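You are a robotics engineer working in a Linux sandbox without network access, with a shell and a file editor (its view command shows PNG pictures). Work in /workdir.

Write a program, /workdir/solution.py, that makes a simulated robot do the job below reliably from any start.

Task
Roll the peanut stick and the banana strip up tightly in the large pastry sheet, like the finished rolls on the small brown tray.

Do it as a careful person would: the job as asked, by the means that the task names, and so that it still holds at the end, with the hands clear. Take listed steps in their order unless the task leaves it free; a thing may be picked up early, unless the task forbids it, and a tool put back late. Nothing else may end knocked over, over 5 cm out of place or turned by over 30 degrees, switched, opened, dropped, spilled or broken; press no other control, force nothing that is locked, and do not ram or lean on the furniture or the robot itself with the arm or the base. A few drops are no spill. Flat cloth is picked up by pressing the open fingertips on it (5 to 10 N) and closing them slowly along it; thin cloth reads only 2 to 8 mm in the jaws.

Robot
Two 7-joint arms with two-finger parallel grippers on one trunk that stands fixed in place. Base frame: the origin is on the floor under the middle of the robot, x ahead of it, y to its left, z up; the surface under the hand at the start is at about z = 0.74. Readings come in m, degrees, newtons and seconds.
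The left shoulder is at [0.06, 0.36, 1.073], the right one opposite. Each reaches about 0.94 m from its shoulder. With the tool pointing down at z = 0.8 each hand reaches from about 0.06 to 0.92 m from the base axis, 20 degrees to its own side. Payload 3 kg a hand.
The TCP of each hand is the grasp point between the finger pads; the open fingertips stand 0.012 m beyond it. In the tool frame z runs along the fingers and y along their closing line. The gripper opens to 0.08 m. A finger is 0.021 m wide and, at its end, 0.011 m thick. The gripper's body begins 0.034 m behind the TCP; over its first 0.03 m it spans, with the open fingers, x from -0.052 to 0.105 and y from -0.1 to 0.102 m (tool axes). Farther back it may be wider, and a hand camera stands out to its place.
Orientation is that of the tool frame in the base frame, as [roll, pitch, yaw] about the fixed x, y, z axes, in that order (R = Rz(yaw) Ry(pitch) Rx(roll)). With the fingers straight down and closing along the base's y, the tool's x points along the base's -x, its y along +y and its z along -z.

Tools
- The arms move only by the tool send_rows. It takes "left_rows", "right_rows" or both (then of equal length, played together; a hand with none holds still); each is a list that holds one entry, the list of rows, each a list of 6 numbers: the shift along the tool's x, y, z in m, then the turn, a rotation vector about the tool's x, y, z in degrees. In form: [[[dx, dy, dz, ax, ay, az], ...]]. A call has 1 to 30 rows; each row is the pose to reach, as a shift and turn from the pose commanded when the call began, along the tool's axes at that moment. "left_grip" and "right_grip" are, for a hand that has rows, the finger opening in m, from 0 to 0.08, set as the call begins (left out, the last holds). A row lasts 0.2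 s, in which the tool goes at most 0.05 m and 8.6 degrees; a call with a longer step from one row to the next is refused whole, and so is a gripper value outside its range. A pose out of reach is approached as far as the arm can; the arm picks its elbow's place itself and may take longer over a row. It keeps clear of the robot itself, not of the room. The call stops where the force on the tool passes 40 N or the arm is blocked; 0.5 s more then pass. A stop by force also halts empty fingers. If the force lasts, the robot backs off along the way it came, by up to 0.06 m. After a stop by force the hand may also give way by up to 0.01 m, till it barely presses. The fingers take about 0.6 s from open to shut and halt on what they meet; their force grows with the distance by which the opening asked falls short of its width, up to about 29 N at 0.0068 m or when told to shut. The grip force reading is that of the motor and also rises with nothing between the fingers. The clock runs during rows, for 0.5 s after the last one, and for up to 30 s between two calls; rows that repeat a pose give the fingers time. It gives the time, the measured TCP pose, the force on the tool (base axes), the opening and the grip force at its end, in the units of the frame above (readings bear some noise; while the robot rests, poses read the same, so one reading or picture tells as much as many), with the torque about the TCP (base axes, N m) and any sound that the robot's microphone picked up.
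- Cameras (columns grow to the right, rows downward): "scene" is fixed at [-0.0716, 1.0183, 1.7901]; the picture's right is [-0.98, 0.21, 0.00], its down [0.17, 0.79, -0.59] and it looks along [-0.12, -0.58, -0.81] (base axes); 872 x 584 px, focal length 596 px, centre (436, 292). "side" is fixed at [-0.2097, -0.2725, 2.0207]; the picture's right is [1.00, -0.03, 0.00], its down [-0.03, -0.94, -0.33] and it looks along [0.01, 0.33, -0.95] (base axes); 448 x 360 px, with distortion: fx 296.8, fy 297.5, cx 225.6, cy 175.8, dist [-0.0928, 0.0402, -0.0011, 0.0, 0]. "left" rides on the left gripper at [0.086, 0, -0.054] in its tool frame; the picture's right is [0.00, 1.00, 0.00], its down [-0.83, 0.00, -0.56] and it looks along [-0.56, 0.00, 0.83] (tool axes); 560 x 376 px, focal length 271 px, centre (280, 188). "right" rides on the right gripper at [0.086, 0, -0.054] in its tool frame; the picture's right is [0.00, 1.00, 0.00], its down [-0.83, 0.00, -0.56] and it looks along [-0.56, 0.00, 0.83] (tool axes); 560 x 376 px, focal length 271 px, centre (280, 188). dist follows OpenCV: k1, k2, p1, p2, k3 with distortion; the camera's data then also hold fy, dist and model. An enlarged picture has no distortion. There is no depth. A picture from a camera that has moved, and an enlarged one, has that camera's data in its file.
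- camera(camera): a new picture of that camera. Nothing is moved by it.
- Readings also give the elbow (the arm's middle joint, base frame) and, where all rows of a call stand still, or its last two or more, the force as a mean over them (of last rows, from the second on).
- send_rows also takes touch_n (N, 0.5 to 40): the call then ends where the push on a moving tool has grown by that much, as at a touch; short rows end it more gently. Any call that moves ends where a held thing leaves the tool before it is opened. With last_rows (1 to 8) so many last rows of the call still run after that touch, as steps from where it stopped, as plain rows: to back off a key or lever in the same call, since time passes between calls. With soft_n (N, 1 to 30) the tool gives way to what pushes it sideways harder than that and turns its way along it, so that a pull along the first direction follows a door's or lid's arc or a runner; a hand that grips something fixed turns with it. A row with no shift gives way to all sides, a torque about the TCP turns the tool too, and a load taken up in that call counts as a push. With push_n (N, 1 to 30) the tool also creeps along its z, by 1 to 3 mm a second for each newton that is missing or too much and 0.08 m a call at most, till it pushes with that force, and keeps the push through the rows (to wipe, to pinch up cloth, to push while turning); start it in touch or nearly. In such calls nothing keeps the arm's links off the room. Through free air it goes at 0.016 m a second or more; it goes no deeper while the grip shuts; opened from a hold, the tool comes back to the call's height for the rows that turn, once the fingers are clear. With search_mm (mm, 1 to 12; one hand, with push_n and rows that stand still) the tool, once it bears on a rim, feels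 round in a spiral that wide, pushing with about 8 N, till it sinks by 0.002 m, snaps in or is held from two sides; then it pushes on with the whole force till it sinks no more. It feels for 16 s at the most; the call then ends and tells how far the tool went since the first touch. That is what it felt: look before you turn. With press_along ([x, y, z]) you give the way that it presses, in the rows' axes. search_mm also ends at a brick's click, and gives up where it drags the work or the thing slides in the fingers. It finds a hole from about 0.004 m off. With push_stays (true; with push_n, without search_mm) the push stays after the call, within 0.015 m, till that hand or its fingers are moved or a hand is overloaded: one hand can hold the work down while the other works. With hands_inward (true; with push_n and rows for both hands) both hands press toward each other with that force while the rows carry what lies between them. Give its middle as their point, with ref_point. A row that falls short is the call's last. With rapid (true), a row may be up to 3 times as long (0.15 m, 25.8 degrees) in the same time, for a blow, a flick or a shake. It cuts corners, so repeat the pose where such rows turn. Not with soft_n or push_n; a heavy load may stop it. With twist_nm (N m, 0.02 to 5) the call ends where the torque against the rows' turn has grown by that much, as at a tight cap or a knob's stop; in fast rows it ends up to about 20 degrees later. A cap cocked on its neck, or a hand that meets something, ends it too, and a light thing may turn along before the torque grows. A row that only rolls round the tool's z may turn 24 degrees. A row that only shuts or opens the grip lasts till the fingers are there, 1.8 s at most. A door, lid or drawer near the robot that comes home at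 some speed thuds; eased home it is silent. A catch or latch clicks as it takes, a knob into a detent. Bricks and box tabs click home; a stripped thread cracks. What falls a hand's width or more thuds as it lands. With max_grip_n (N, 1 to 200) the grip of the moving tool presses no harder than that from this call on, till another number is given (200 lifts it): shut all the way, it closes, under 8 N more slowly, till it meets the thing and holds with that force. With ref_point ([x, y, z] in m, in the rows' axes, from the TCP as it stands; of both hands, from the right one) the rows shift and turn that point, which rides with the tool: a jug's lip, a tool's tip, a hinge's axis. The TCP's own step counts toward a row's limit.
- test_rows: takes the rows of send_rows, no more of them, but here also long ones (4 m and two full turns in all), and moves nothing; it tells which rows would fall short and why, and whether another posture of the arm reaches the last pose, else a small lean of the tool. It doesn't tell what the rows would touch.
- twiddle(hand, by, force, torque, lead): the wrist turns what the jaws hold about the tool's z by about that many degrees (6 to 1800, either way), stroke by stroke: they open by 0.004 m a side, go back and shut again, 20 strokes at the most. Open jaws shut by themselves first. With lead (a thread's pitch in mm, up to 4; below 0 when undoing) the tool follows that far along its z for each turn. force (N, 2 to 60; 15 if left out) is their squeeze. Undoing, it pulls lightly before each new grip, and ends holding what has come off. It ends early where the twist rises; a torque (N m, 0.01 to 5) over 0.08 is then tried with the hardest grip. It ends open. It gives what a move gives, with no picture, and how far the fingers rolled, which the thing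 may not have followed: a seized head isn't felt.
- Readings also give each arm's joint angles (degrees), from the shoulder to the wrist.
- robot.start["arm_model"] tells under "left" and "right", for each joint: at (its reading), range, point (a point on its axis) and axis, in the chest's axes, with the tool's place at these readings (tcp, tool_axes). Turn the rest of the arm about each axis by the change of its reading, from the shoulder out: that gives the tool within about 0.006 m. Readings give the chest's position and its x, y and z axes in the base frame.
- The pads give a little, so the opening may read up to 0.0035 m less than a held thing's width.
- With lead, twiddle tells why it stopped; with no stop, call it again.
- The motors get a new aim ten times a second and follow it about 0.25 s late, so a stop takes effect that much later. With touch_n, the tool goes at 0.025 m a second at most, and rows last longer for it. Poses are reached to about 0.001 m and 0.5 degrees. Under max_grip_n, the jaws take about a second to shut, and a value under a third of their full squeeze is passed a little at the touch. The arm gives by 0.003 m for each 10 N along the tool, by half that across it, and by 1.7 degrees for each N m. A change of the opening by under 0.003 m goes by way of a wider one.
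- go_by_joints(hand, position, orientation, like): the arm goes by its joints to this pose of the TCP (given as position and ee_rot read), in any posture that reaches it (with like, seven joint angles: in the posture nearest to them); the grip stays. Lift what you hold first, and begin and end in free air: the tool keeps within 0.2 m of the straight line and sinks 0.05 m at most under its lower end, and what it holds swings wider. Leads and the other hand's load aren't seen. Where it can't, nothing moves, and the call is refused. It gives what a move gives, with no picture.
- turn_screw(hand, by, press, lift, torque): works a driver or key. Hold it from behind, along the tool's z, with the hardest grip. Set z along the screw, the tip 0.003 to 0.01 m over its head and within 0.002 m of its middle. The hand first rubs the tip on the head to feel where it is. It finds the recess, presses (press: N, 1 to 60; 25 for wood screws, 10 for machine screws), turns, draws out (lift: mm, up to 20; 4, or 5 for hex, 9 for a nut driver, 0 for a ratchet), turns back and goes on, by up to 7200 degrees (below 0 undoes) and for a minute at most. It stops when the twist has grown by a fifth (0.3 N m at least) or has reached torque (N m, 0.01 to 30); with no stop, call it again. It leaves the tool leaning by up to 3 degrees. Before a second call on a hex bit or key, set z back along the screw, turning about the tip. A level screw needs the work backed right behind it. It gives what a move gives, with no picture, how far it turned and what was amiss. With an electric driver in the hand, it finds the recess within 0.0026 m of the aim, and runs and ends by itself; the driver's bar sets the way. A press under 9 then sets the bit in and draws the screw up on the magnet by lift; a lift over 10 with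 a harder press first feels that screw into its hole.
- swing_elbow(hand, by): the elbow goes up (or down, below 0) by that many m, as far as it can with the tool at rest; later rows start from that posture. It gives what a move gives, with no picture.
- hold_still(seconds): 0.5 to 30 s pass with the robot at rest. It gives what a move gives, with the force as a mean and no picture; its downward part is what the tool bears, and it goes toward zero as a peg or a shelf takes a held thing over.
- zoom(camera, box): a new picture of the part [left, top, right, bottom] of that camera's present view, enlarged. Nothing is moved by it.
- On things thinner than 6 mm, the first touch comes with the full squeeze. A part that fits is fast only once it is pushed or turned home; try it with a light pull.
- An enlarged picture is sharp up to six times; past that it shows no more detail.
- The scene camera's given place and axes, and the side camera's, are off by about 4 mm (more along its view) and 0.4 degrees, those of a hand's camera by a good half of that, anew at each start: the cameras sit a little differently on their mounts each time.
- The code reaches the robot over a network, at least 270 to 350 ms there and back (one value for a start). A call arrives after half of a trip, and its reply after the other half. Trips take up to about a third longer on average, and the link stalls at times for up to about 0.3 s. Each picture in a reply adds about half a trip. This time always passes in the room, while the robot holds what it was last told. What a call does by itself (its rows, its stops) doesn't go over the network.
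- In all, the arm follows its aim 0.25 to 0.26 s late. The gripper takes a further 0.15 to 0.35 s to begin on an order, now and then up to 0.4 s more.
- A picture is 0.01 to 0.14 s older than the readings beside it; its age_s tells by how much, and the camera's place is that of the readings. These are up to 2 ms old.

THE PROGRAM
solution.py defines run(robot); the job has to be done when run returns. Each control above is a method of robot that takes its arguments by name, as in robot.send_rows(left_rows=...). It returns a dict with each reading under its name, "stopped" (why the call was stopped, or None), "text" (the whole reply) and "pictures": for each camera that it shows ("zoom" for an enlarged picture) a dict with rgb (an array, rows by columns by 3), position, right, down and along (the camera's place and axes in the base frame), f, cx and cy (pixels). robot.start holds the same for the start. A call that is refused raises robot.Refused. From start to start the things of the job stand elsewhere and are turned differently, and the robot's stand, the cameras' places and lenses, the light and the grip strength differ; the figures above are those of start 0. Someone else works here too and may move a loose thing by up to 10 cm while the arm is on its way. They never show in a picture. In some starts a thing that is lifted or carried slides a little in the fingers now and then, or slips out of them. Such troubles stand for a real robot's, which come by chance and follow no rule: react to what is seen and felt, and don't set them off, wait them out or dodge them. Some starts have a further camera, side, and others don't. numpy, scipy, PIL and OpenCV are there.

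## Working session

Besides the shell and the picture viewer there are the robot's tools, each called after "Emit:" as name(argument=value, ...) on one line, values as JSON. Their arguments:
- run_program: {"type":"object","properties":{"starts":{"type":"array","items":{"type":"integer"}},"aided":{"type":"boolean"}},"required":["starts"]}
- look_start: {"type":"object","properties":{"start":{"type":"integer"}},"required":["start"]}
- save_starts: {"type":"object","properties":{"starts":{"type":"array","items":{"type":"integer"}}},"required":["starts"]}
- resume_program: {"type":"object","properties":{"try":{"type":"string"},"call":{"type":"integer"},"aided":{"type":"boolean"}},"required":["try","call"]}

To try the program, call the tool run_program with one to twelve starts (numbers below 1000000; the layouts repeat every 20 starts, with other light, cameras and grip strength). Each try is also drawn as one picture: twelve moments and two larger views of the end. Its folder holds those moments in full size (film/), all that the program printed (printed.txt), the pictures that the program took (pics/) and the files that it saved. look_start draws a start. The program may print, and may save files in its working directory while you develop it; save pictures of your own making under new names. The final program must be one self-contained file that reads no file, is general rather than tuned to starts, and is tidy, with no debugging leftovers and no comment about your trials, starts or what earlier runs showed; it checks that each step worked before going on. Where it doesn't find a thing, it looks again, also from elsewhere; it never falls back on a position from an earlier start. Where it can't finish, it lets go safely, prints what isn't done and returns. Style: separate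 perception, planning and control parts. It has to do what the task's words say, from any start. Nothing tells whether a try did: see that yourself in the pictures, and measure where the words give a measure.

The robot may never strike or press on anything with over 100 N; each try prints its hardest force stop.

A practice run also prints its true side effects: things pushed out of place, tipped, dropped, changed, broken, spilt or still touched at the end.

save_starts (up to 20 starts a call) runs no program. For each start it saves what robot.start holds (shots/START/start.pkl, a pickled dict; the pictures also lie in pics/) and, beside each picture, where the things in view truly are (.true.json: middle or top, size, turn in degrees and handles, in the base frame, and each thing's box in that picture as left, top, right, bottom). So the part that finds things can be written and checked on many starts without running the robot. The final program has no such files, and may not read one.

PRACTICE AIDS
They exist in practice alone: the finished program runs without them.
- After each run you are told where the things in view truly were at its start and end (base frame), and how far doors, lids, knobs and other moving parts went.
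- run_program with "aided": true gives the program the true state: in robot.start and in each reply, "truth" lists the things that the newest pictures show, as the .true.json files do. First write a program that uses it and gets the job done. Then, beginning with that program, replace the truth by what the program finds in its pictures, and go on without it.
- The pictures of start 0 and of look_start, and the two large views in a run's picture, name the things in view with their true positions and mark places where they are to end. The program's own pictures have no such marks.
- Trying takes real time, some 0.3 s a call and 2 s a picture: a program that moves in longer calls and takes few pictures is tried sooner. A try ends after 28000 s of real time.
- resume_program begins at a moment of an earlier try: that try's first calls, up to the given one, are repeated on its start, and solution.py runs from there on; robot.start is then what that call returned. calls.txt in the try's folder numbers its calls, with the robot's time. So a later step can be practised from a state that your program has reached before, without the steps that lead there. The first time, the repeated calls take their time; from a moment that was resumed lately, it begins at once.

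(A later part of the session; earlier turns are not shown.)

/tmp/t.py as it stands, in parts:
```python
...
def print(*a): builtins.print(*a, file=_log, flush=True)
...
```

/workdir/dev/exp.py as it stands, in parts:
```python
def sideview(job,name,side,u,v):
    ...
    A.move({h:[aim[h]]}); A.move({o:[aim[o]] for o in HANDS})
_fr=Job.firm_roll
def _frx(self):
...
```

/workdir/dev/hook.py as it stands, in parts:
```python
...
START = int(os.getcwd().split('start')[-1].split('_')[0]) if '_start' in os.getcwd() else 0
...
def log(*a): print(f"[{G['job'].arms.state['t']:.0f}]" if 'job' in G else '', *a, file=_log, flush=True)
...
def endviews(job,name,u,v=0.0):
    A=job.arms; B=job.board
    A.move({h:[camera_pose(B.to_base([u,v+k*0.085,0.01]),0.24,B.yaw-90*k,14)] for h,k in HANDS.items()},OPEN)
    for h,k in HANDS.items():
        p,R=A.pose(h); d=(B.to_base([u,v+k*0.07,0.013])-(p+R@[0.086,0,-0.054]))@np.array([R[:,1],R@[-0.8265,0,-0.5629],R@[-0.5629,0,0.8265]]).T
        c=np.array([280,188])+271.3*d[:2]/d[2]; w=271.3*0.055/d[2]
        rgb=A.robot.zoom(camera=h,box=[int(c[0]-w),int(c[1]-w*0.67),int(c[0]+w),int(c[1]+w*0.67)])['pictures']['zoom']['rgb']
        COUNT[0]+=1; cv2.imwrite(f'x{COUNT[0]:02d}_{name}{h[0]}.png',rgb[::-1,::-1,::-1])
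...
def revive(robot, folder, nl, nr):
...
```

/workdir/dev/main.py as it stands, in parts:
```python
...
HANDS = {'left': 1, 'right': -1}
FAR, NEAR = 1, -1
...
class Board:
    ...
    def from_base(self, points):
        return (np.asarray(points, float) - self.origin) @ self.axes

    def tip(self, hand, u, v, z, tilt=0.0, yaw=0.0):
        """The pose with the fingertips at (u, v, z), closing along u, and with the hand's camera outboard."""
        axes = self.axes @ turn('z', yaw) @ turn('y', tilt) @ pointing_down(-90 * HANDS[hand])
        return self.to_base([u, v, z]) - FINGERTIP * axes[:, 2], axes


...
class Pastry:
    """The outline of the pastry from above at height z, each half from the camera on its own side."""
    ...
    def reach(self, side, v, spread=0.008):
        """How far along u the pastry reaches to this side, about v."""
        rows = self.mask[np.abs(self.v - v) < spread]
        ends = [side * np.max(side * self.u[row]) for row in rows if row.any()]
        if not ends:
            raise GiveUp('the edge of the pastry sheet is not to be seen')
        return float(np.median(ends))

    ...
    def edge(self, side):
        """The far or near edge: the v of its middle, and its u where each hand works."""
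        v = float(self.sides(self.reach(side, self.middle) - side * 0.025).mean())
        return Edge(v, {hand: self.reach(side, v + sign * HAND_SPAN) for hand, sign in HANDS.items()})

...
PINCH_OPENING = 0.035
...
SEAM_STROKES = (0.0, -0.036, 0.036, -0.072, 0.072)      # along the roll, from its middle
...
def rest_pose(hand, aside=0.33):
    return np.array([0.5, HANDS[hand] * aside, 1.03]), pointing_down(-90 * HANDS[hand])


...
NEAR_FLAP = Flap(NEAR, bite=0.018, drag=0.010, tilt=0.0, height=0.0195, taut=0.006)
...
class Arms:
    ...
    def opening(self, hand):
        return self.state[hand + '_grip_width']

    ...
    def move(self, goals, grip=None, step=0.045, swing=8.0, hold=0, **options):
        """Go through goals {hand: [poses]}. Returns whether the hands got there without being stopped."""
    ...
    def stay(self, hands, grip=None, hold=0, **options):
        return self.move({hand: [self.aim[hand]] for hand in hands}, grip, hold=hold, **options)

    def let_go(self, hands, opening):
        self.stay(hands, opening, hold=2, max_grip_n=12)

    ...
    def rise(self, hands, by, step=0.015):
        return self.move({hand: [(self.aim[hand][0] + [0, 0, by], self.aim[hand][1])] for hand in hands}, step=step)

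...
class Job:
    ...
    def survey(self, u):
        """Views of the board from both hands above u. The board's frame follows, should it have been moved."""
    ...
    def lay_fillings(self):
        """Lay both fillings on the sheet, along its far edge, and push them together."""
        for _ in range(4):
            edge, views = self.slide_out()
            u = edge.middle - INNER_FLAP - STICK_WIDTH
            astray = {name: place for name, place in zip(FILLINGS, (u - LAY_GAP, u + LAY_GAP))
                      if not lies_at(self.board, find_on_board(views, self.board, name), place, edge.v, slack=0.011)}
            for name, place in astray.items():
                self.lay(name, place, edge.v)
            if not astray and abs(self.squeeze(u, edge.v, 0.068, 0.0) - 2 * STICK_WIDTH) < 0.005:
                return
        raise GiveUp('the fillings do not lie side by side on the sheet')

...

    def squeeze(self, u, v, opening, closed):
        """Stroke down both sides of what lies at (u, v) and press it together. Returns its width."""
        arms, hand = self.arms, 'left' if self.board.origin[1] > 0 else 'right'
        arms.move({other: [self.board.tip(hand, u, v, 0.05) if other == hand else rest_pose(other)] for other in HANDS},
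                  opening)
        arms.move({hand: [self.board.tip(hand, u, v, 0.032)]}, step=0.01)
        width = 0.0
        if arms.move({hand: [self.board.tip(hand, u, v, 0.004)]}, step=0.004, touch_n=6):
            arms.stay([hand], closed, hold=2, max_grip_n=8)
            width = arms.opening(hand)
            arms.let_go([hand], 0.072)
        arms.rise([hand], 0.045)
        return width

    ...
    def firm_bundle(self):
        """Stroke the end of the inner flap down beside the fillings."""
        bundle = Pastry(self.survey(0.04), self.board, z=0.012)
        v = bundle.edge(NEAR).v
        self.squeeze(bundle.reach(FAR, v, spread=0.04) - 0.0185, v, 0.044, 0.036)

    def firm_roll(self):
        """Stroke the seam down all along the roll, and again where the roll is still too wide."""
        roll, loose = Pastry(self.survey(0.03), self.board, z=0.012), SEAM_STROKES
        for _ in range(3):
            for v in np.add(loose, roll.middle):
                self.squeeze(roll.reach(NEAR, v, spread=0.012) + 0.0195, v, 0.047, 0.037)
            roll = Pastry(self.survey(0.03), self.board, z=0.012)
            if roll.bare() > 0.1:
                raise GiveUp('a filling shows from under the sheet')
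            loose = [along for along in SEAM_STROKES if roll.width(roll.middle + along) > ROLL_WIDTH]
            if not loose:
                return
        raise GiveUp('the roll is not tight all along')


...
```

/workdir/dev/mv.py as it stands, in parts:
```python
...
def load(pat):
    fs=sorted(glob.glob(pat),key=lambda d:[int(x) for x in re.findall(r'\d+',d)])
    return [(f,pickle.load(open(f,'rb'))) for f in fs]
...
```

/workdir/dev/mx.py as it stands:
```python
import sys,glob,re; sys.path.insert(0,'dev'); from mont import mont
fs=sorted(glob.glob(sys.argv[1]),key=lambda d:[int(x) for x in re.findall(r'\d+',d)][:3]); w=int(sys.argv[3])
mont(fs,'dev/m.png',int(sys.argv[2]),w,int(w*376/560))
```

View /workdir/dev/m.png

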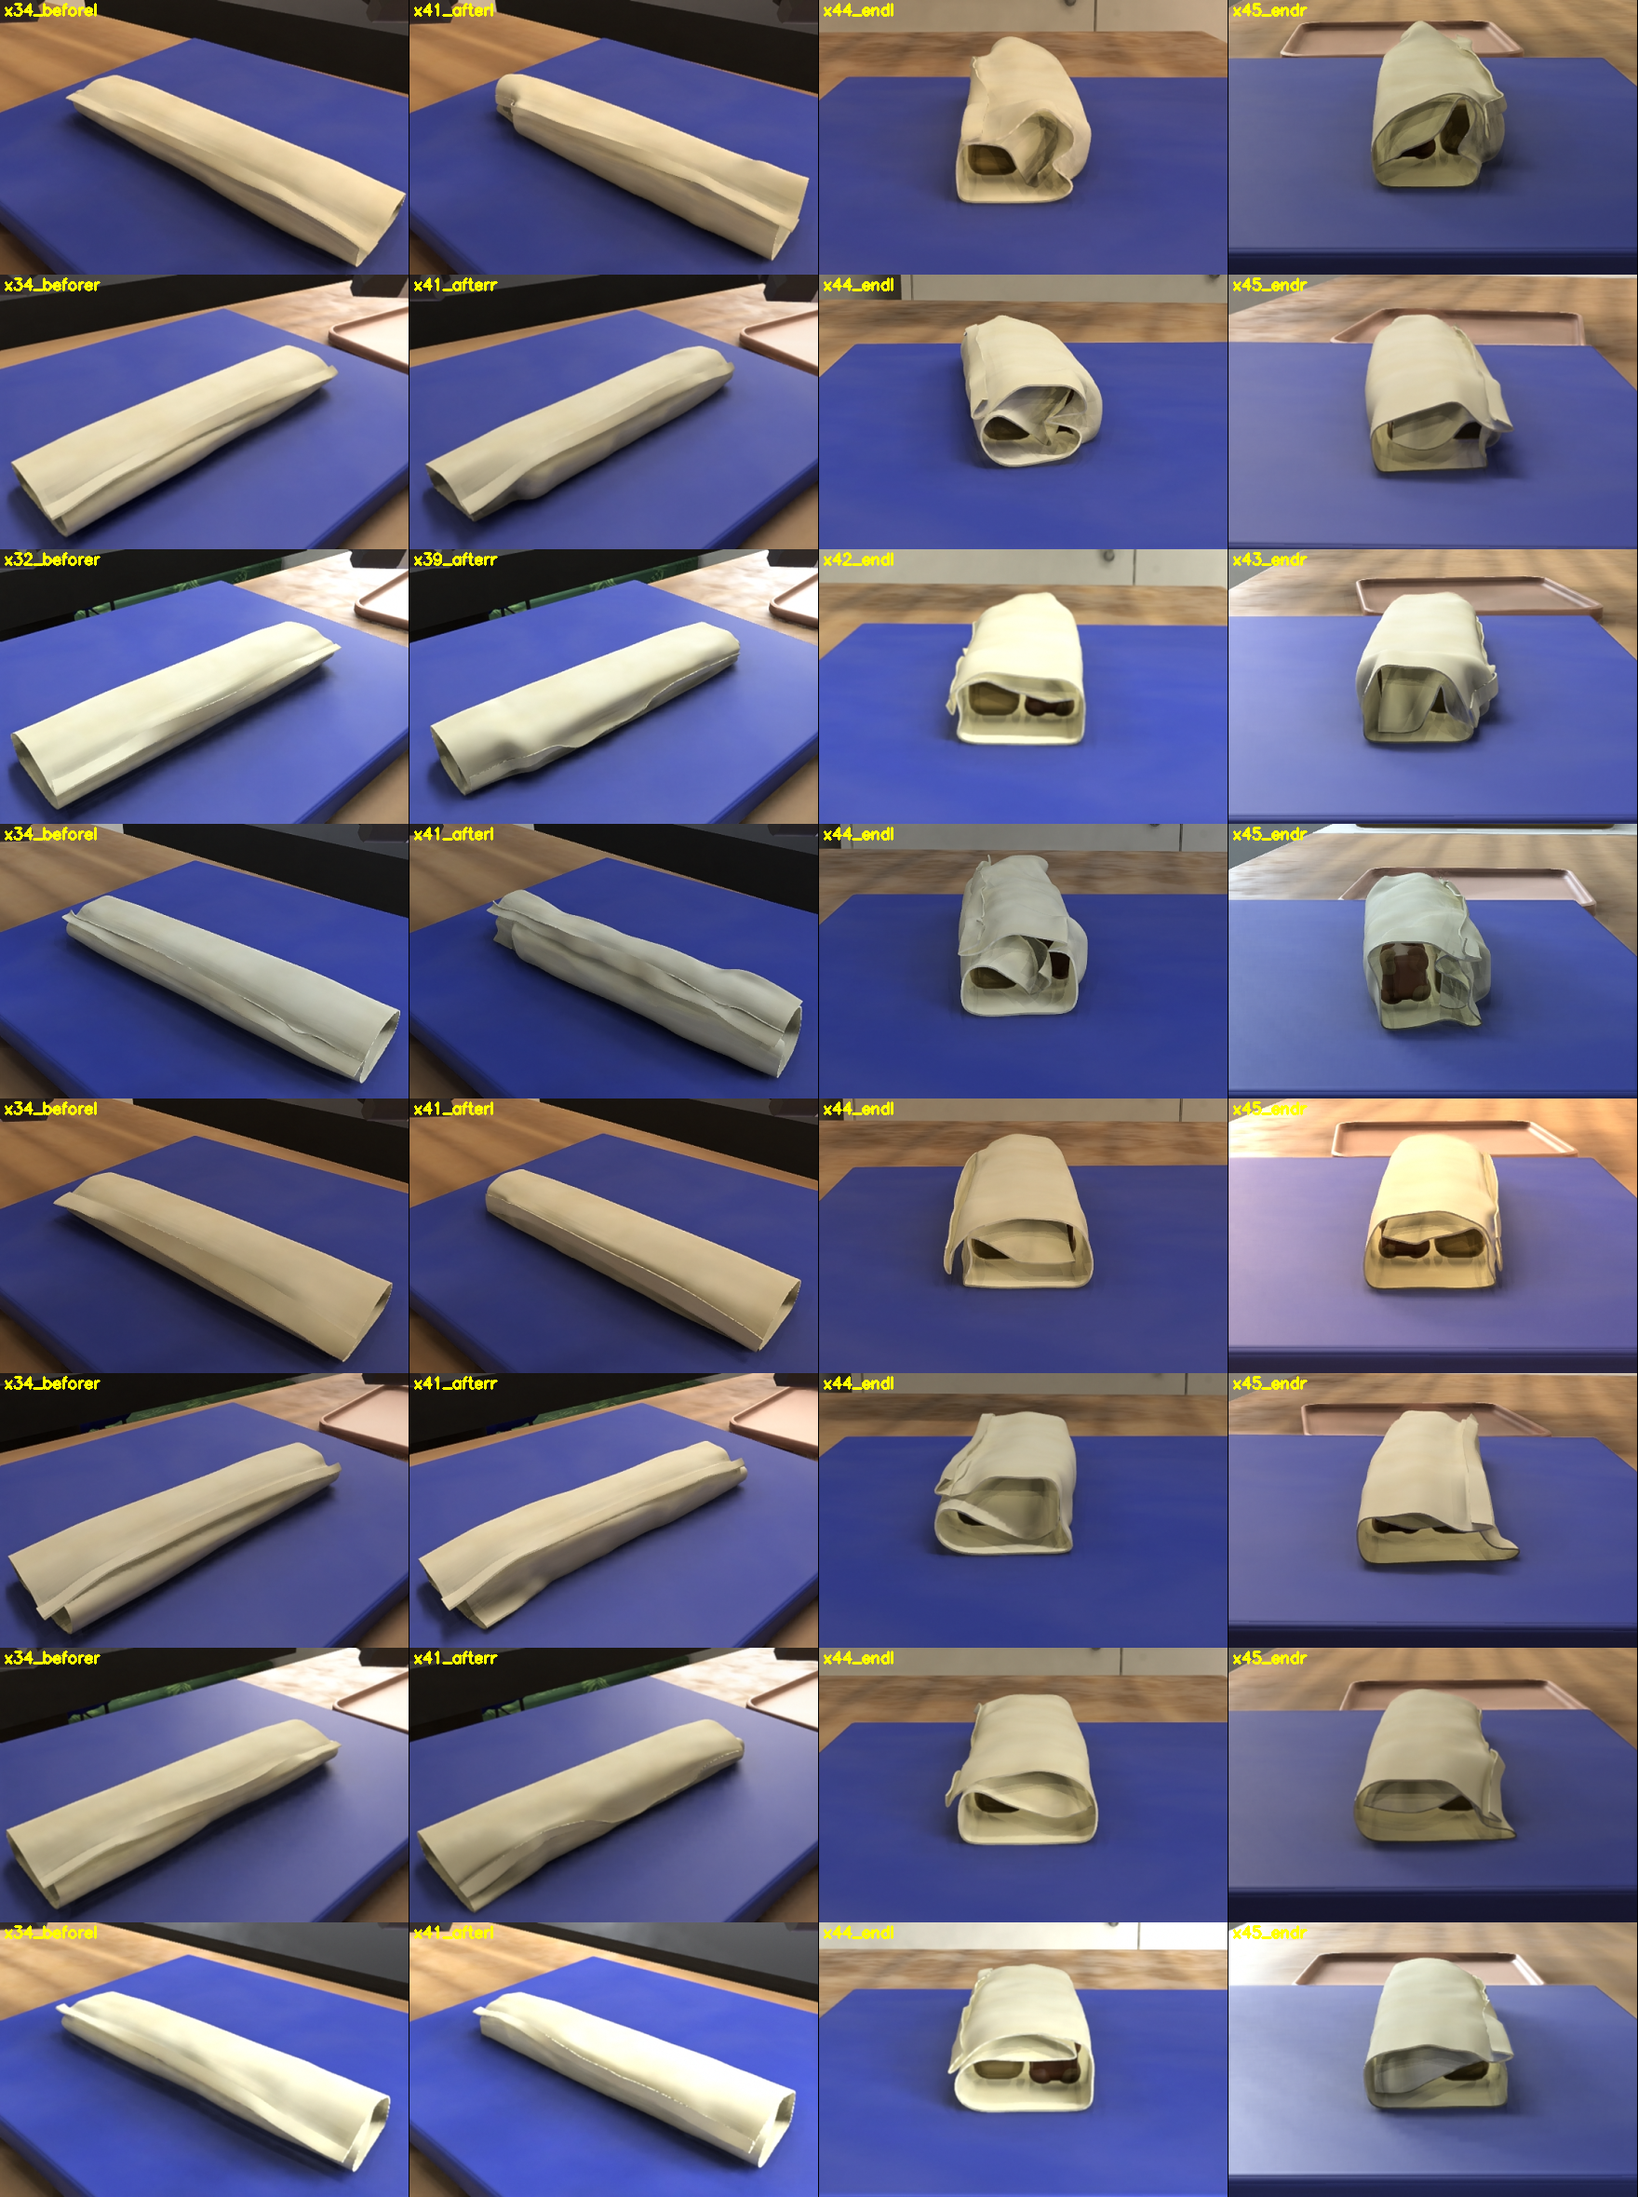

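View /workdir/dev/m2.png

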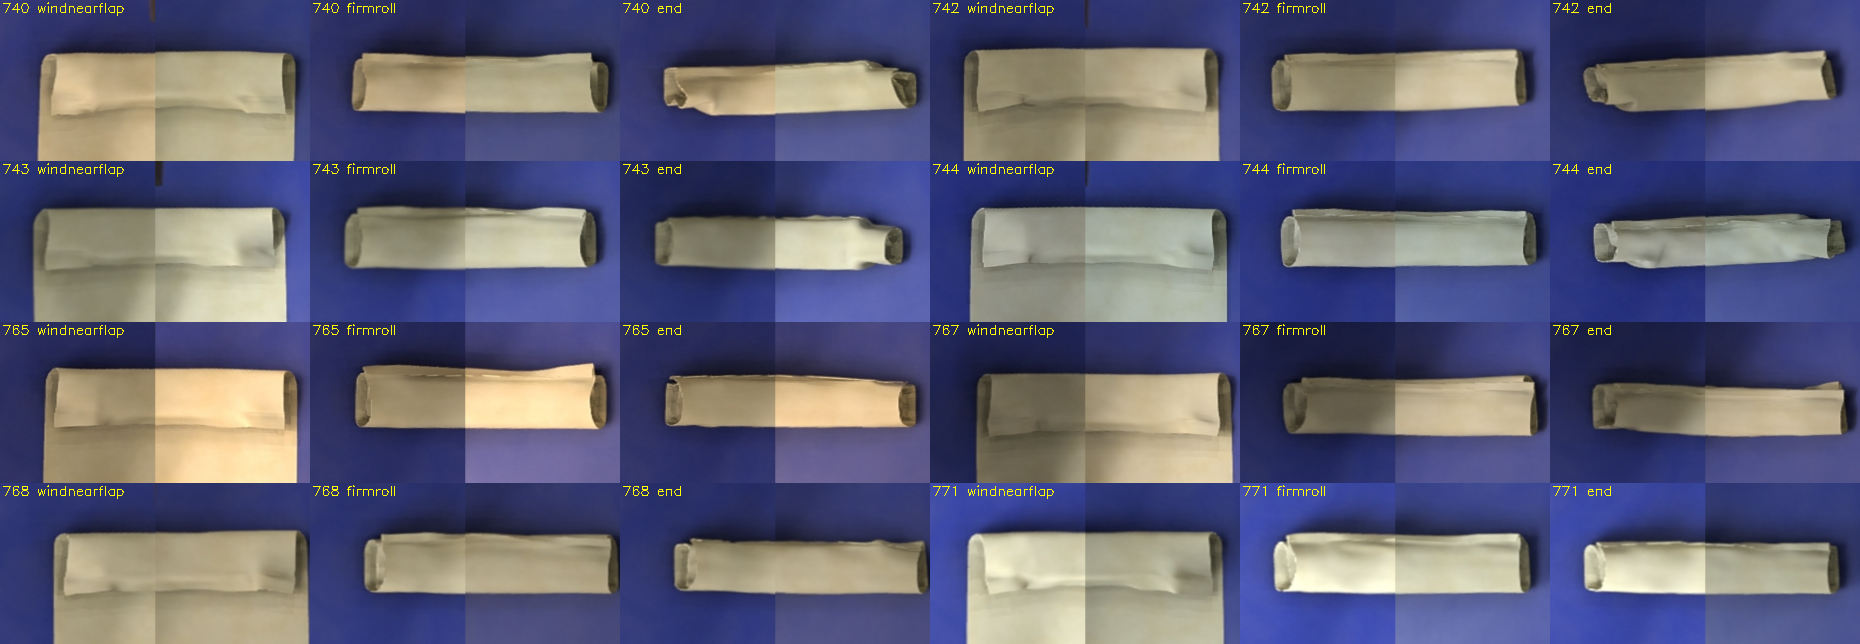

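```bash
cd /workdir; grep -n "wind_near_flap\|is_wound" runs/042_start744/log.txt runs/042_start740/log.txt; ls runs/042_start744/v3* runs/042_start740/v3*; awk '{print}' runs/042_start744/calls.txt | sed -n 128,142p | cut -c1-150;  sed -n 124,138p runs/042_start740/calls.txt | cut -c1-150
```

```text
runs/042_start744/log.txt:53:[215] is_wound 1 Edge(v -12.0 u [119.0, 119.0]) 54.4 -> True 
runs/042_start744/log.txt:65:[258] is_wound -1 Edge(v -10.5 u [-48.5, -49.0]) 22.5 -> True 
runs/042_start744/log.txt:66:[258] wind_near_flap -> None 
runs/042_start740/log.txt:52:[205] is_wound 1 Edge(v -11.0 u [121.0, 118.0]) 53.6 -> True 
runs/042_start740/log.txt:64:[249] is_wound -1 Edge(v -8.0 u [-48.5, -51.0]) 18.5 -> True 
runs/042_start740/log.txt:65:[249] wind_near_flap -> None 
runs/042_start740/v30_windnearflap_left.pkl
runs/042_start740/v31_windnearflap_right.pkl
runs/042_start740/v32_None_left.pkl
runs/042_start740/v33_None_right.pkl
runs/042_start740/v35_firmroll_left.pkl
runs/042_start740/v36_firmroll_right.pkl
runs/042_start740/v37_firmroll_left.pkl
runs/042_start740/v38_firmroll_right.pkl
runs/042_start740/v39_None_left.pkl
runs/042_start744/v30_windnearflap_left.pkl
runs/042_start744/v31_windnearflap_right.pkl
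runs/042_start744/v32_None_left.pkl
runs/042_start744/v33_None_right.pkl
runs/042_start744/v35_firmroll_left.pkl
runs/042_start744/v36_firmroll_right.pkl
runs/042_start744/v37_firmroll_left.pkl
runs/042_start744/v38_firmroll_right.pkl
runs/042_start744/v39_None_left.pkl
128 260.7 s camera
129 261.2 s camera
130 263.7 s send_rows
131 266.0 s send_rows
132 266.3 s zoom
133 268.8 s send_rows
134 271.0 s send_rows
135 272.0 s send_rows
136 272.4 s camera
137 272.8 s camera
138 276.5 s send_rows
139 278.4 s send_rows
140 280.9 s send_rows
141 283.9 s send_rows
142 285.5 s send_rows
124 252.2 s camera
125 252.6 s camera
126 255.3 s send_rows
127 257.7 s send_rows
128 258.0 s zoom
129 260.6 s send_rows
130 262.9 s send_rows
131 263.9 s send_rows
132 264.3 s camera
133 264.8 s camera
134 268.6 s send_rows
135 269.8 s send_rows
136 272.0 s send_rows
137 275.3 s send_rows
138 277.1 s send_rows
```

```bash
cd /workdir; cp dev/exp.py dev/old/exp42.py; python3 - <<'E'
s=open('dev/exp.py').read()
s=s[:s.index('_fr=Job.firm_roll')]
open('dev/side.py','w').write(s)
open('dev/exp.py','w').write('''
def sweep(job,u,v,zs,back=0.032):
    A=job.arms; B=job.board; hand='left' if B.origin[1]>0 else 'right'
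    A.move({o:[B.tip(hand,u-back,v,0.04) if o==hand else rest_pose(o)] for o in HANDS},0.047)
    A.move({hand:[B.tip(hand,u-back,v,0.028)]},step=0.01)
    ok=A.move({hand:[B.tip(hand,u-back,v,zs),B.tip(hand,u,v,zs),B.tip(hand,u,v,0.004)]},step=0.004,touch_n=6)
    if ok:
        A.stay([hand],0.037,hold=2,max_grip_n=8); A.let_go([hand],0.06)
    log('sweep',ok,A.opening(hand))
    A.rise([hand],0.04)
def run(robot):
    job=revive(robot,'042_start744',32,33)
    P=Pastry(job.survey(0.03),job.board,z=0.012); u=P.reach(NEAR,P.middle,0.04)+0.0195
    sideview(job,'before',FAR,u,P.middle)
    for a in SEAM_STROKES:
        v=P.middle+a; sweep(job,P.reach(NEAR,v,0.012)+0.0195,v,0.022)
        if a in (0,0.036): sideview(job,'mid',FAR,u,P.middle)
    sideview(job,'after',FAR,u,P.middle)
    P=Pastry(job.survey(0.03),job.board,z=0.012)
    log('END widths',[round(P.reach(FAR,P.middle+a,0.004)*1e3-P.reach(NEAR,P.middle+a,0.004)*1e3,1) for a in np.linspace(-0.075,0.075,11)])
    endviews(job,'end',u,P.middle)
''')
E
cat dev/main.py dev/hook.py dev/side.py dev/exp.py > solution.py; python3 -c "import solution"
```

```text
(no output)
```

Emit:
resume_program(try="042_start744", call=129, aided=true)

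```text
start 744: the program ran to its end; ended at 379 s after 71 calls; force stops 0; side effects: none; picture: runs/043_start744/film.png
truly, at the start (base frame, m): large pastry sheet middle [0.429, 0.0, 0.756]; peanut stick middle [0.372, 0.329, 0.748], turned 77.0 degrees; banana strip middle [0.479, 0.203, 0.752], turned -179.0 degrees; finished pastry roll middle [0.71, -0.018, 0.754], turned -61.0 degrees; finished pastry roll middle [0.762, 0.008, 0.754], turned -68.0 degrees; small brown tray middle [0.738, -0.004, 0.751], turned -64.0 degrees; filling dish middle [0.485, 0.26, 0.745], turned -90.0 degrees; blue pastry board middle [0.441, 0.009, 0.748], turned -86.0 degrees
truly, at the end (base frame, m): large pastry sheet middle [0.468, 0.0, 0.768]; peanut stick middle [0.461, -0.003, 0.765], turned 92.0 degrees; banana strip middle [0.477, 0.005, 0.765], turned -88.0 degrees; filling dish middle [0.485, 0.26, 0.745], turned -90.0 degrees; blue pastry board middle [0.441, 0.009, 0.748], turned -86.0 degrees; finished pastry roll middle [0.71, -0.018, 0.754], turned -61.0 degrees; small brown tray middle [0.738, -0.004, 0.751], turned -64.0 degrees; finished pastry roll middle [0.762, 0.008, 0.754], turned -68.0 degrees
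```

```bash
cd /workdir; cut -c1-200 runs/043_*/log.txt; python3 dev/mx.py 'runs/043_*/x*.png' 3 600
```

```text
[254] survey 30.0 -> . Board([440.7  10. ] 3.82) sheet u[46. 49. 11.  6.] v-12 p[ 20. -13.   9.] b[37. -7.  9.]
[256] survey 26.5 -> . Board([440.6   9.9] 3.85) sheet u[46. 49. 11.  6.] v-12 p[ 21. -13.   9.] b[37. -7.  9.]
[279] sweep True 0.0599
[283] survey 26.5 -> . Board([440.5  10.1] 3.84) sheet u[45. 48. 11.  4.] v-11 p[ 20. -14.   9.] b[35. -7.  9.]
[306] sweep True 0.0602
[318] sweep True 0.0594
[322] survey 26.5 -> . Board([440.6   9.9] 3.91) sheet u[44. 48. 10.  4.] v-11 p[ 20. -13.   9.] b[36. -7.  9.]
[347] sweep True 0.0596
[359] sweep True 0.0597
[363] survey 26.5 -> . Board([440.8  10.1] 3.85) sheet u[43. 47. 12.  6.] v-11 p[ 19. -14.   9.] b[36. -8.  9.]
[374] survey 30.0 -> . Board([440.6   9.5] 3.89) sheet u[43. 48. 12.  6.] v-11 p[ 20. -14.   9.] b[36. -7.  9.]
[374] END widths [38.0, 37.5, 37.0, 37.5, 38.3, 37.5, 39.0, 36.5, 37.0, 36.0, 36.0]
```

View /workdir/dev/m.png

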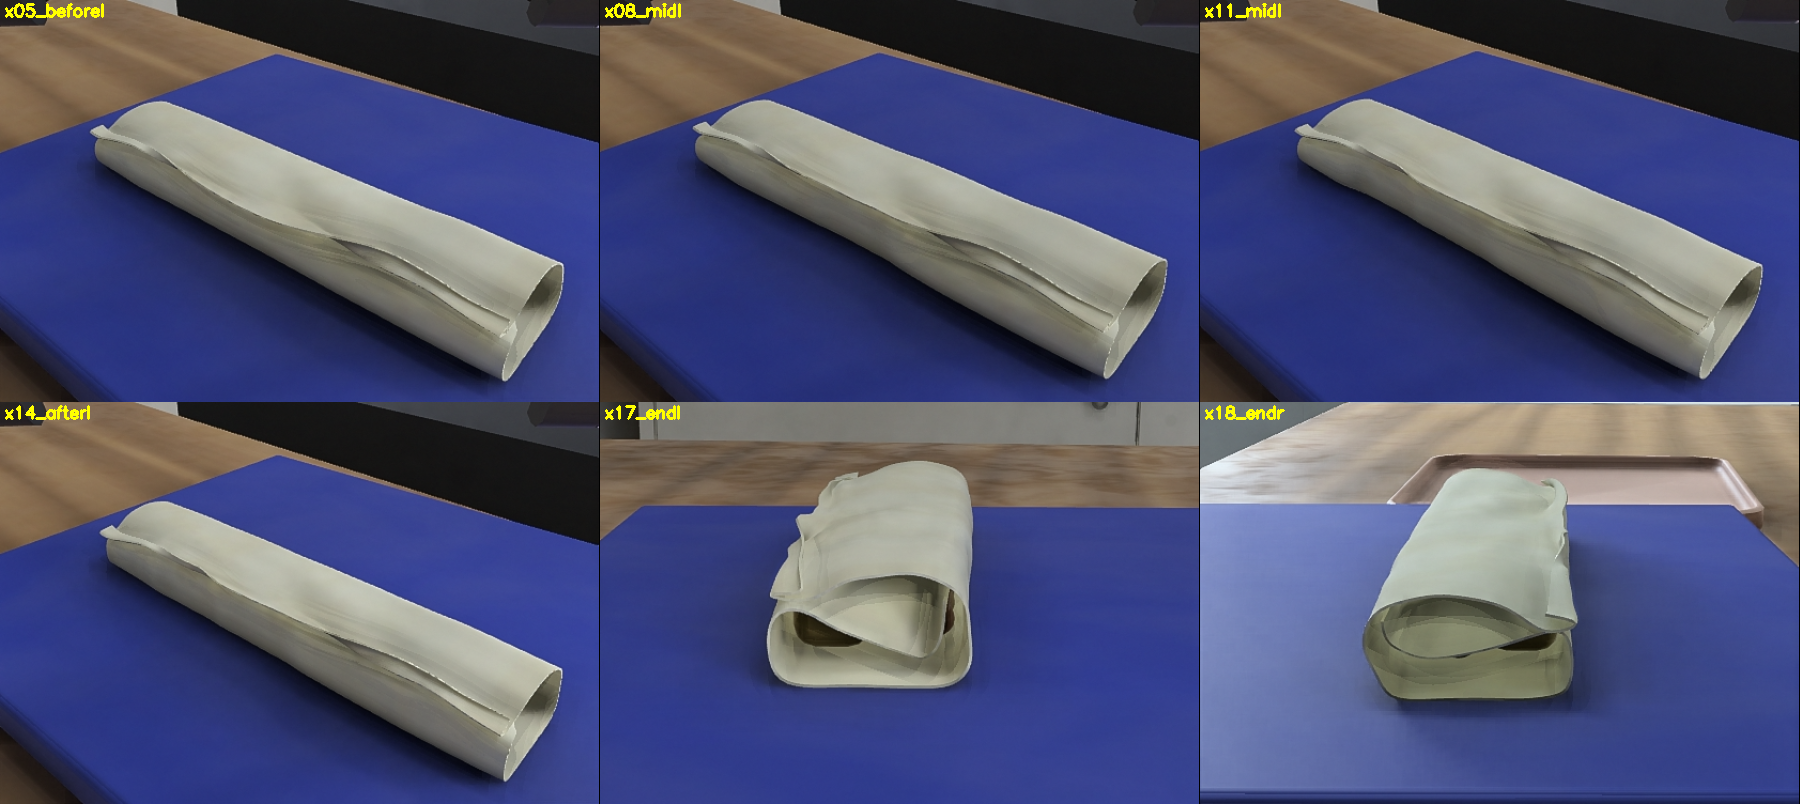

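```bash
cd /workdir; python3 - <<'E'
import glob,pickle
for d in sorted(glob.glob('runs/04[0123]_*')):
    out=[]
    for tag in ('firmbundle','windnearflap','firmroll','end','None'):
        fs=sorted(glob.glob(f'{d}/v*_{tag}_right.pkl'))
        for f in fs[:1]+fs[1:][-1:]:
            out.append(f"{tag[:6]} {pickle.load(open(f,'rb'))['truth']['large pastry sheet']['top_z']*1e3-756:.0f}")
    print(d[-3:],out)
E
grep -n "" runs/043_start744/calls.log | sed -n 7,14p | cut -c1-260
```

```text
681 ['firmbu 21', 'firmro 21', 'end 20', 'None 21', 'None 21']
692 ['firmbu 24', 'end 24', 'None 24', 'None 24']
693 ['firmbu 20', 'firmro 21', 'end 21', 'None 20', 'None 21']
706 ['firmbu 20', 'firmro 23', 'end 23', 'None 20', 'None 23']
709 ['firmbu 20', 'end 22', 'None 20', 'None 20']
710 ['firmbu 19', 'firmro 22', 'end 22', 'None 19', 'None 22']
712 ['firmbu 19', 'windne 18', 'windne 21', 'firmro 21', 'end 21', 'None 21']
721 ['firmbu 18', 'windne 18', 'windne 25', 'firmro 25', 'end 23', 'None 25']
726 ['firmbu 19', 'windne 19', 'windne 22', 'firmro 22', 'end 23', 'None 22']
729 ['firmbu 19', 'windne 19', 'windne 21', 'firmro 21', 'end 21', 'None 21']
730 ['firmbu 19', 'windne 19', 'windne 21', 'firmro 21', 'end 21', 'None 21']
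733 ['firmbu 19', 'windne 19', 'windne 22', 'firmro 22', 'end 21', 'None 22']
740 ['firmbu 19', 'windne 19', 'windne 20', 'firmro 20', 'firmro 25', 'end 25', 'None 20', 'None 25']
742 ['firmbu 19', 'windne 18', 'windne 20', 'firmro 20', 'firmro 22', 'end 22', 'None 20', 'None 22']
743 ['firmbu 18', 'windne 18', 'windne 21', 'firmro 21', 'firmro 21', 'end 21', 'None 21', 'None 21']
744 ['firmbu 19', 'windne 19', 'windne 21', 'firmro 21', 'firmro 26', 'end 26', 'None 21', 'None 26']
765 ['firmbu 19', 'windne 19', 'windne 21', 'firmro 21', 'firmro 20', 'end 20', 'None 21', 'None 20']
767 ['firmbu 19', 'windne 18', 'windne 22', 'firmro 22', 'firmro 21', 'end 21', 'None 22', 'None 21']
768 ['firmbu 19', 'windne 18', 'windne 21', 'firmro 21', 'firmro 21', 'end 21', 'None 21', 'None 21']
771 ['firmbu 21', 'windne 19', 'windne 21', 'firmro 21', 'firmro 21', 'end 21', 'None 21', 'None 21']
744 ['None 23', 'None 22']
7:[269.1] None send_rows {'max_grip_n': 200, 'left_rows': 7, 'left_grip': 0.047} | l [ -6.7 -11.5  40.4] F[1.2, 0.3, 0.4] w 0.0471 g 0.1 E[ 36  43 118] q[-28  65  72 126 -78  62   5] | r [  40.  -343.8  263.3] F[0.2, -0.5, 0.3] w 0.0469 g 0.0 E[ 14 -64 122] q[
8:[270.4] None send_rows {'left_rows': 2} | l [ -5.6 -10.8  28.9] F[-0.1, -0.2, -0.5] w 0.0471 g 0.1 E[ 36  43 118] q[-28  66  70 125 -80  61   5] 
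9:[274.6] None send_rows {'touch_n': 6, 'left_rows': 16} | l [ 26.7 -10.4   3.2] F[-0.3, 0.1, -0.3] w 0.0471 g 0.1 E[ 37  42 116] q[-26  68  67 120 -81  60   2] 
10:[277.6] None send_rows {'max_grip_n': 8, 'left_rows': 3, 'left_grip': 0.037} | l [ 26.9 -10.3   3. ] F[-1.1, -0.2, -0.4] w 0.0373 g 0.2 E[ 37  42 116] q[-26  68  67 120 -81  60   2] 
11:[279.4] None send_rows {'max_grip_n': 12, 'left_rows': 3, 'left_grip': 0.06} | l [ 26.9 -10.3   3. ] F[0.0, 0.2, -0.9] w 0.0599 g 0.1 E[ 37  42 116] q[-26  68  67 120 -81  60   2] 
12:[280.8] None send_rows {'left_rows': 3} | l [ 28.6 -10.8  43.4] F[0.1, 0.5, -0.1] w 0.0599 g 0.1 E[ 36  43 118] q[-28  66  72 122 -77  63   0] 
13:[283.1] None send_rows {'max_grip_n': 200, 'left_rows': 7, 'left_grip': 0.08} | l [ 26.  105.1 111.7] F[0.0, -0.4, 0.2] w 0.0801 g 0.1 E[ 29  54 122] q[-54  60  85 138 -72  65  -8] | r [  23.  -105.4  108.5] F[-0.3, 0.3, 0.1] w 0.0801 g 0.1 E[ 31 -52 121] q
14:[286.5] None send_rows {'right_rows': 7} | r [  38.7 -342.5  261. ] F[0.7, -1.1, -0.2] w 0.0801 g 0.2 E[ 13 -64 122] q[-90  68 110 136 -61  87 -41] 
```

```bash
cd /workdir; sed -i 's/v,0.022)/v,0.0195)/' dev/exp.py; cat dev/main.py dev/hook.py dev/side.py dev/exp.py > solution.py; python3 -c "import solution"
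```

```text
(no output)
```

Emit:
resume_program(try="042_start744", call=129, aided=true)

```text
start 744: the program ran to its end; ended at 382 s after 71 calls; force stops 0; side effects: none; picture: runs/044_start744/film.png
truly, at the start (base frame, m): large pastry sheet middle [0.429, 0.0, 0.756]; peanut stick middle [0.372, 0.329, 0.748], turned 77.0 degrees; banana strip middle [0.479, 0.203, 0.752], turned -179.0 degrees; finished pastry roll middle [0.71, -0.018, 0.754], turned -61.0 degrees; finished pastry roll middle [0.762, 0.008, 0.754], turned -68.0 degrees; small brown tray middle [0.738, -0.004, 0.751], turned -64.0 degrees; filling dish middle [0.485, 0.26, 0.745], turned -90.0 degrees; blue pastry board middle [0.441, 0.009, 0.748], turned -86.0 degrees
truly, at the end (base frame, m): large pastry sheet middle [0.472, 0.0, 0.767]; peanut stick middle [0.461, -0.003, 0.765], turned 92.0 degrees; banana strip middle [0.477, 0.004, 0.765], turned -88.0 degrees; filling dish middle [0.485, 0.26, 0.745], turned -90.0 degrees; blue pastry board middle [0.441, 0.009, 0.748], turned -86.0 degrees; finished pastry roll middle [0.71, -0.018, 0.754], turned -61.0 degrees; small brown tray middle [0.738, -0.004, 0.751], turned -64.0 degrees; finished pastry roll middle [0.762, 0.008, 0.754], turned -68.0 degrees
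```

```bash
cd /workdir; cut -c1-200 runs/044_*/log.txt; python3 dev/mx.py 'runs/044_*/x*.png' 3 600
```

```text
[254] survey 30.0 -> . Board([440.6   9.9] 3.88) sheet u[46. 49. 11.  6.] v-12
[256] survey 26.5 -> . Board([440.6   9.6] 3.89) sheet u[46. 50. 11.  6.] v-11
[280] sweep True 0.0598
[284] survey 26.5 -> . Board([440.4   9.7] 3.82) sheet u[47. 48.  9. 10.] v-11
[310] sweep True 0.0598
[323] sweep True 0.0601
[327] survey 26.5 -> . Board([440.7  10.8] 3.81) sheet u[47. 51. 10.  7.] v-12
[349] sweep True 0.0599
[362] sweep True 0.0606
[366] survey 26.5 -> . Board([440.7   9.7] 3.85) sheet u[44. 46. 11.  7.] v-11
[377] survey 30.0 -> . Board([440.8   9.9] 3.87) sheet u[44. 46. 11.  7.] v-11
[377] END widths [36.5, 36.5, 37.5, 37.0, 38.0, 37.0, 37.8, 36.5, 37.0, 37.0, 35.5]
```

View /workdir/dev/m.png

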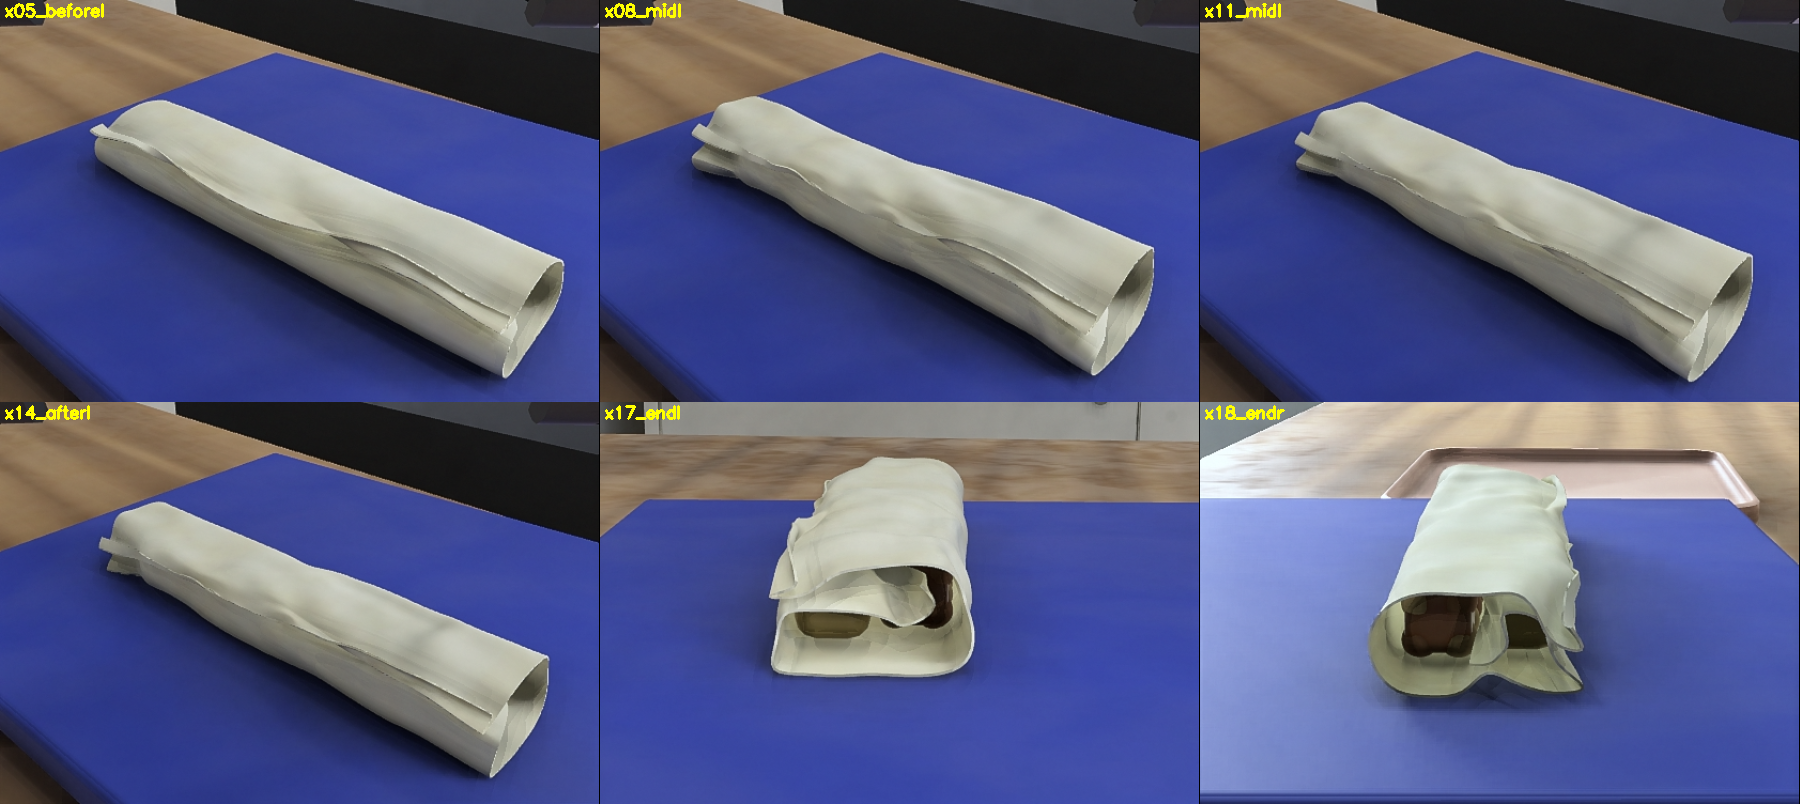

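```bash
cd /workdir; for d in runs/042_* runs/041_*; do echo -n "${d: -3} "; grep windnearflap $d/calls.log | python3 -c "
import sys,re
L=[l for l in sys.stdin]
out=[]
for l in L[3:10]:
    m=re.findall(r'\| (\w) \[([^\]]*)\] F\[([^\]]*)\] w ([\d.]+)',l)
    if len(m)==2: out.append('/'.join(f'{float(x[3])*1e3:.1f}' for x in m)+(' Fz'+'/'.join(x[2].split(',')[2].strip() for x in m) if 'push_n' in l else ''))
print(' | '.join(out))"; done; grep -h "wind_near\|survey" runs/042_start765/log.txt runs/042_start744/log.txt | cut -c1-130 | grep -B3 wind_near
```

```text
740 34.9/34.5 Fz8.5/8.2 | 1.2/1.7 Fz7.4/7.7 | 1.2/1.7 | 1.2/1.7 | 1.2/1.7 | 1.2/1.7 | 6.9/7.5
742 35.1/35.1 Fz7.6/7.5 | 1.8/1.5 Fz6.8/7.3 | 1.8/1.4 | 1.8/1.4 | 1.8/1.5 | 1.8/1.5 | 7.5/9.1
743 34.8/34.6 Fz7.7/7.2 | 1.4/2.0 Fz7.0/11.3 | 1.4/2.0 | 1.4/2.0 | 1.4/2.1 | 1.4/2.1 | 7.0/7.7
744 34.4/34.7 Fz7.8/9.0 | 1.7/1.6 Fz8.0/8.4 | 1.4/1.6 | 1.4/1.6 | 1.4/1.6 | 1.4/1.6 | 7.6/7.7
765 34.6/34.3 Fz8.0/8.3 | 1.9/1.9 Fz7.9/7.5 | 1.9/1.9 | 1.9/1.9 | 2.0/1.9 | 2.0/1.9 | 7.8/7.8
767 35.5/35.7 Fz6.9/6.8 | 1.5/1.3 Fz9.3/7.4 | 1.5/1.3 | 1.5/1.3 | 1.5/1.3 | 1.5/1.3 | 7.3/9.0
768 35.1/34.8 Fz7.2/8.0 | 1.6/1.3 Fz9.3/7.1 | 1.6/1.3 | 1.6/1.3 | 1.6/1.3 | 1.6/1.3 | 7.1/7.0
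771 35.4/35.3 Fz7.1/8.5 | 1.6/1.5 Fz4.2/9.6 | 1.6/1.5 | 1.6/1.5 | 1.6/1.5 | 1.6/1.5 | 7.4/7.3
712 80.1/79.9 | 35.1/34.9 | 35.1/34.9 | 35.0/34.9 Fz5.9/8.5 | 1.9/1.7 Fz9.7/8.8 | 1.9/1.8 | 1.9/1.8
721 34.3/34.7 Fz10.1/7.1 | 1.3/1.9 Fz6.2/10.6 | 1.3/1.9 | 1.3/1.9 | 1.3/1.9 | 1.3/1.9 | 9.0/7.3
726 35.2/34.8 Fz6.7/7.6 | 1.6/1.8 Fz5.7/8.5 | 1.6/1.8 | 1.6/1.8 | 1.6/1.8 | 1.6/1.9 | 7.1/7.7
729 35.4/35.7 Fz8.4/8.4 | 1.9/1.8 Fz8.8/9.6 | 1.9/1.8 | 1.9/1.8 | 1.9/1.9 | 1.9/1.9 | 7.1/7.7
730 35.0/34.6 Fz7.8/8.1 | 1.7/1.8 Fz6.6/6.9 | 1.7/1.8 | 1.7/1.8 | 1.7/1.8 | 1.6/1.8 | 7.6/8.0
733 35.0/34.5 Fz9.1/7.9 | 1.6/1.9 Fz7.1/8.8 | 1.6/1.9 | 1.6/1.9 | 1.6/1.9 | 1.6/1.9 | 7.2/7.8
[203] survey 40.0 -> . Board([461.4  11.7] 3.76) sheet u[ 56.  57. -48. -50.] v-12 p[ 27. -13.   9.] b[ 46. -12.   9.]
[219] survey -20.0 -> . Board([461.2  11.6] 3.81) sheet u[ 57.  59. -47. -50.] v-12 p[ 31. -14.   9.] b[ 47. -12.   9.]
[244] survey 38.5 -> . Board([461.3  11. ] 3.74) sheet u[60. 58. 10. 11.] v-11 p[ 21. -13.   9.] b[ 40. -11.   9.]
[244] wind_near_flap -> None 
--
[217] survey 40.0 -> . Board([440.9   9.5] 3.87) sheet u[ 56.  56. -49. -50.] v-11 p[ 26. -14.   9.] b[45. -8.  9.]
[234] survey -20.0 -> . Board([440.4   9.3] 3.82) sheet u[ 57.  58. -49. -49.] v-11 p[ 32. -14.   9.] b[48. -8.  9.]
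[258] survey 38.5 -> . Board([440.8   9.5] 3.91) sheet u[52. 55. 11. 12.] v-12 p[ 22. -15.   9.] b[38. -8.  9.]
[258] wind_near_flap -> None 
```

```bash
cd /workdir; python3 - <<'E'
s=open('dev/main.py').read()
def rep(a,b,n=1):
    global s
    assert s.count(a)==n,(a,s.count(a))
    s=s.replace(a,b)
rep("def squeeze(self, u, v, opening, closed):","def squeeze(self, u, v, opening, closed, **options):")
rep("arms.stay([hand], closed, hold=2, max_grip_n=8)","arms.stay([hand], closed, hold=2, **options)")
rep("self.squeeze(u, edge.v, 0.068, 0.0)","self.squeeze(u, edge.v, 0.068, 0.0, max_grip_n=8)")
rep("0.0185, v, 0.044, 0.036)","0.0185, v, 0.044, 0.0345)")
rep("0.0195, v, 0.047, 0.037)","0.0195, v, 0.047, 0.036)")
open('dev/main.py','w').write(s)
open('dev/exp.py','w').write('''
PINCH_INSET=[0.025,0.029][START//20%2]; PINCH_OPENING=PINCH_INSET+0.010
NEAR_FLAP.bite=PINCH_INSET-0.007; NEAR_FLAP.drag=0.010+(PINCH_INSET-0.025)/2
_fr=Job.firm_roll
def _frx(self):
    c=self.board.from_base(TRUTH[PEANUT]['centre']); sideview(self,'before',FAR,c[0]+0.008,c[1])
    _fr(self)
    c=self.board.from_base(TRUTH[PEANUT]['centre']); sideview(self,'after',FAR,c[0]+0.008,c[1])
Job.firm_roll=_frx
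''')
E
cat dev/main.py dev/hook.py dev/side.py dev/exp.py > solution.py; python3 -c "import solution"
```

```text
(no output)
```

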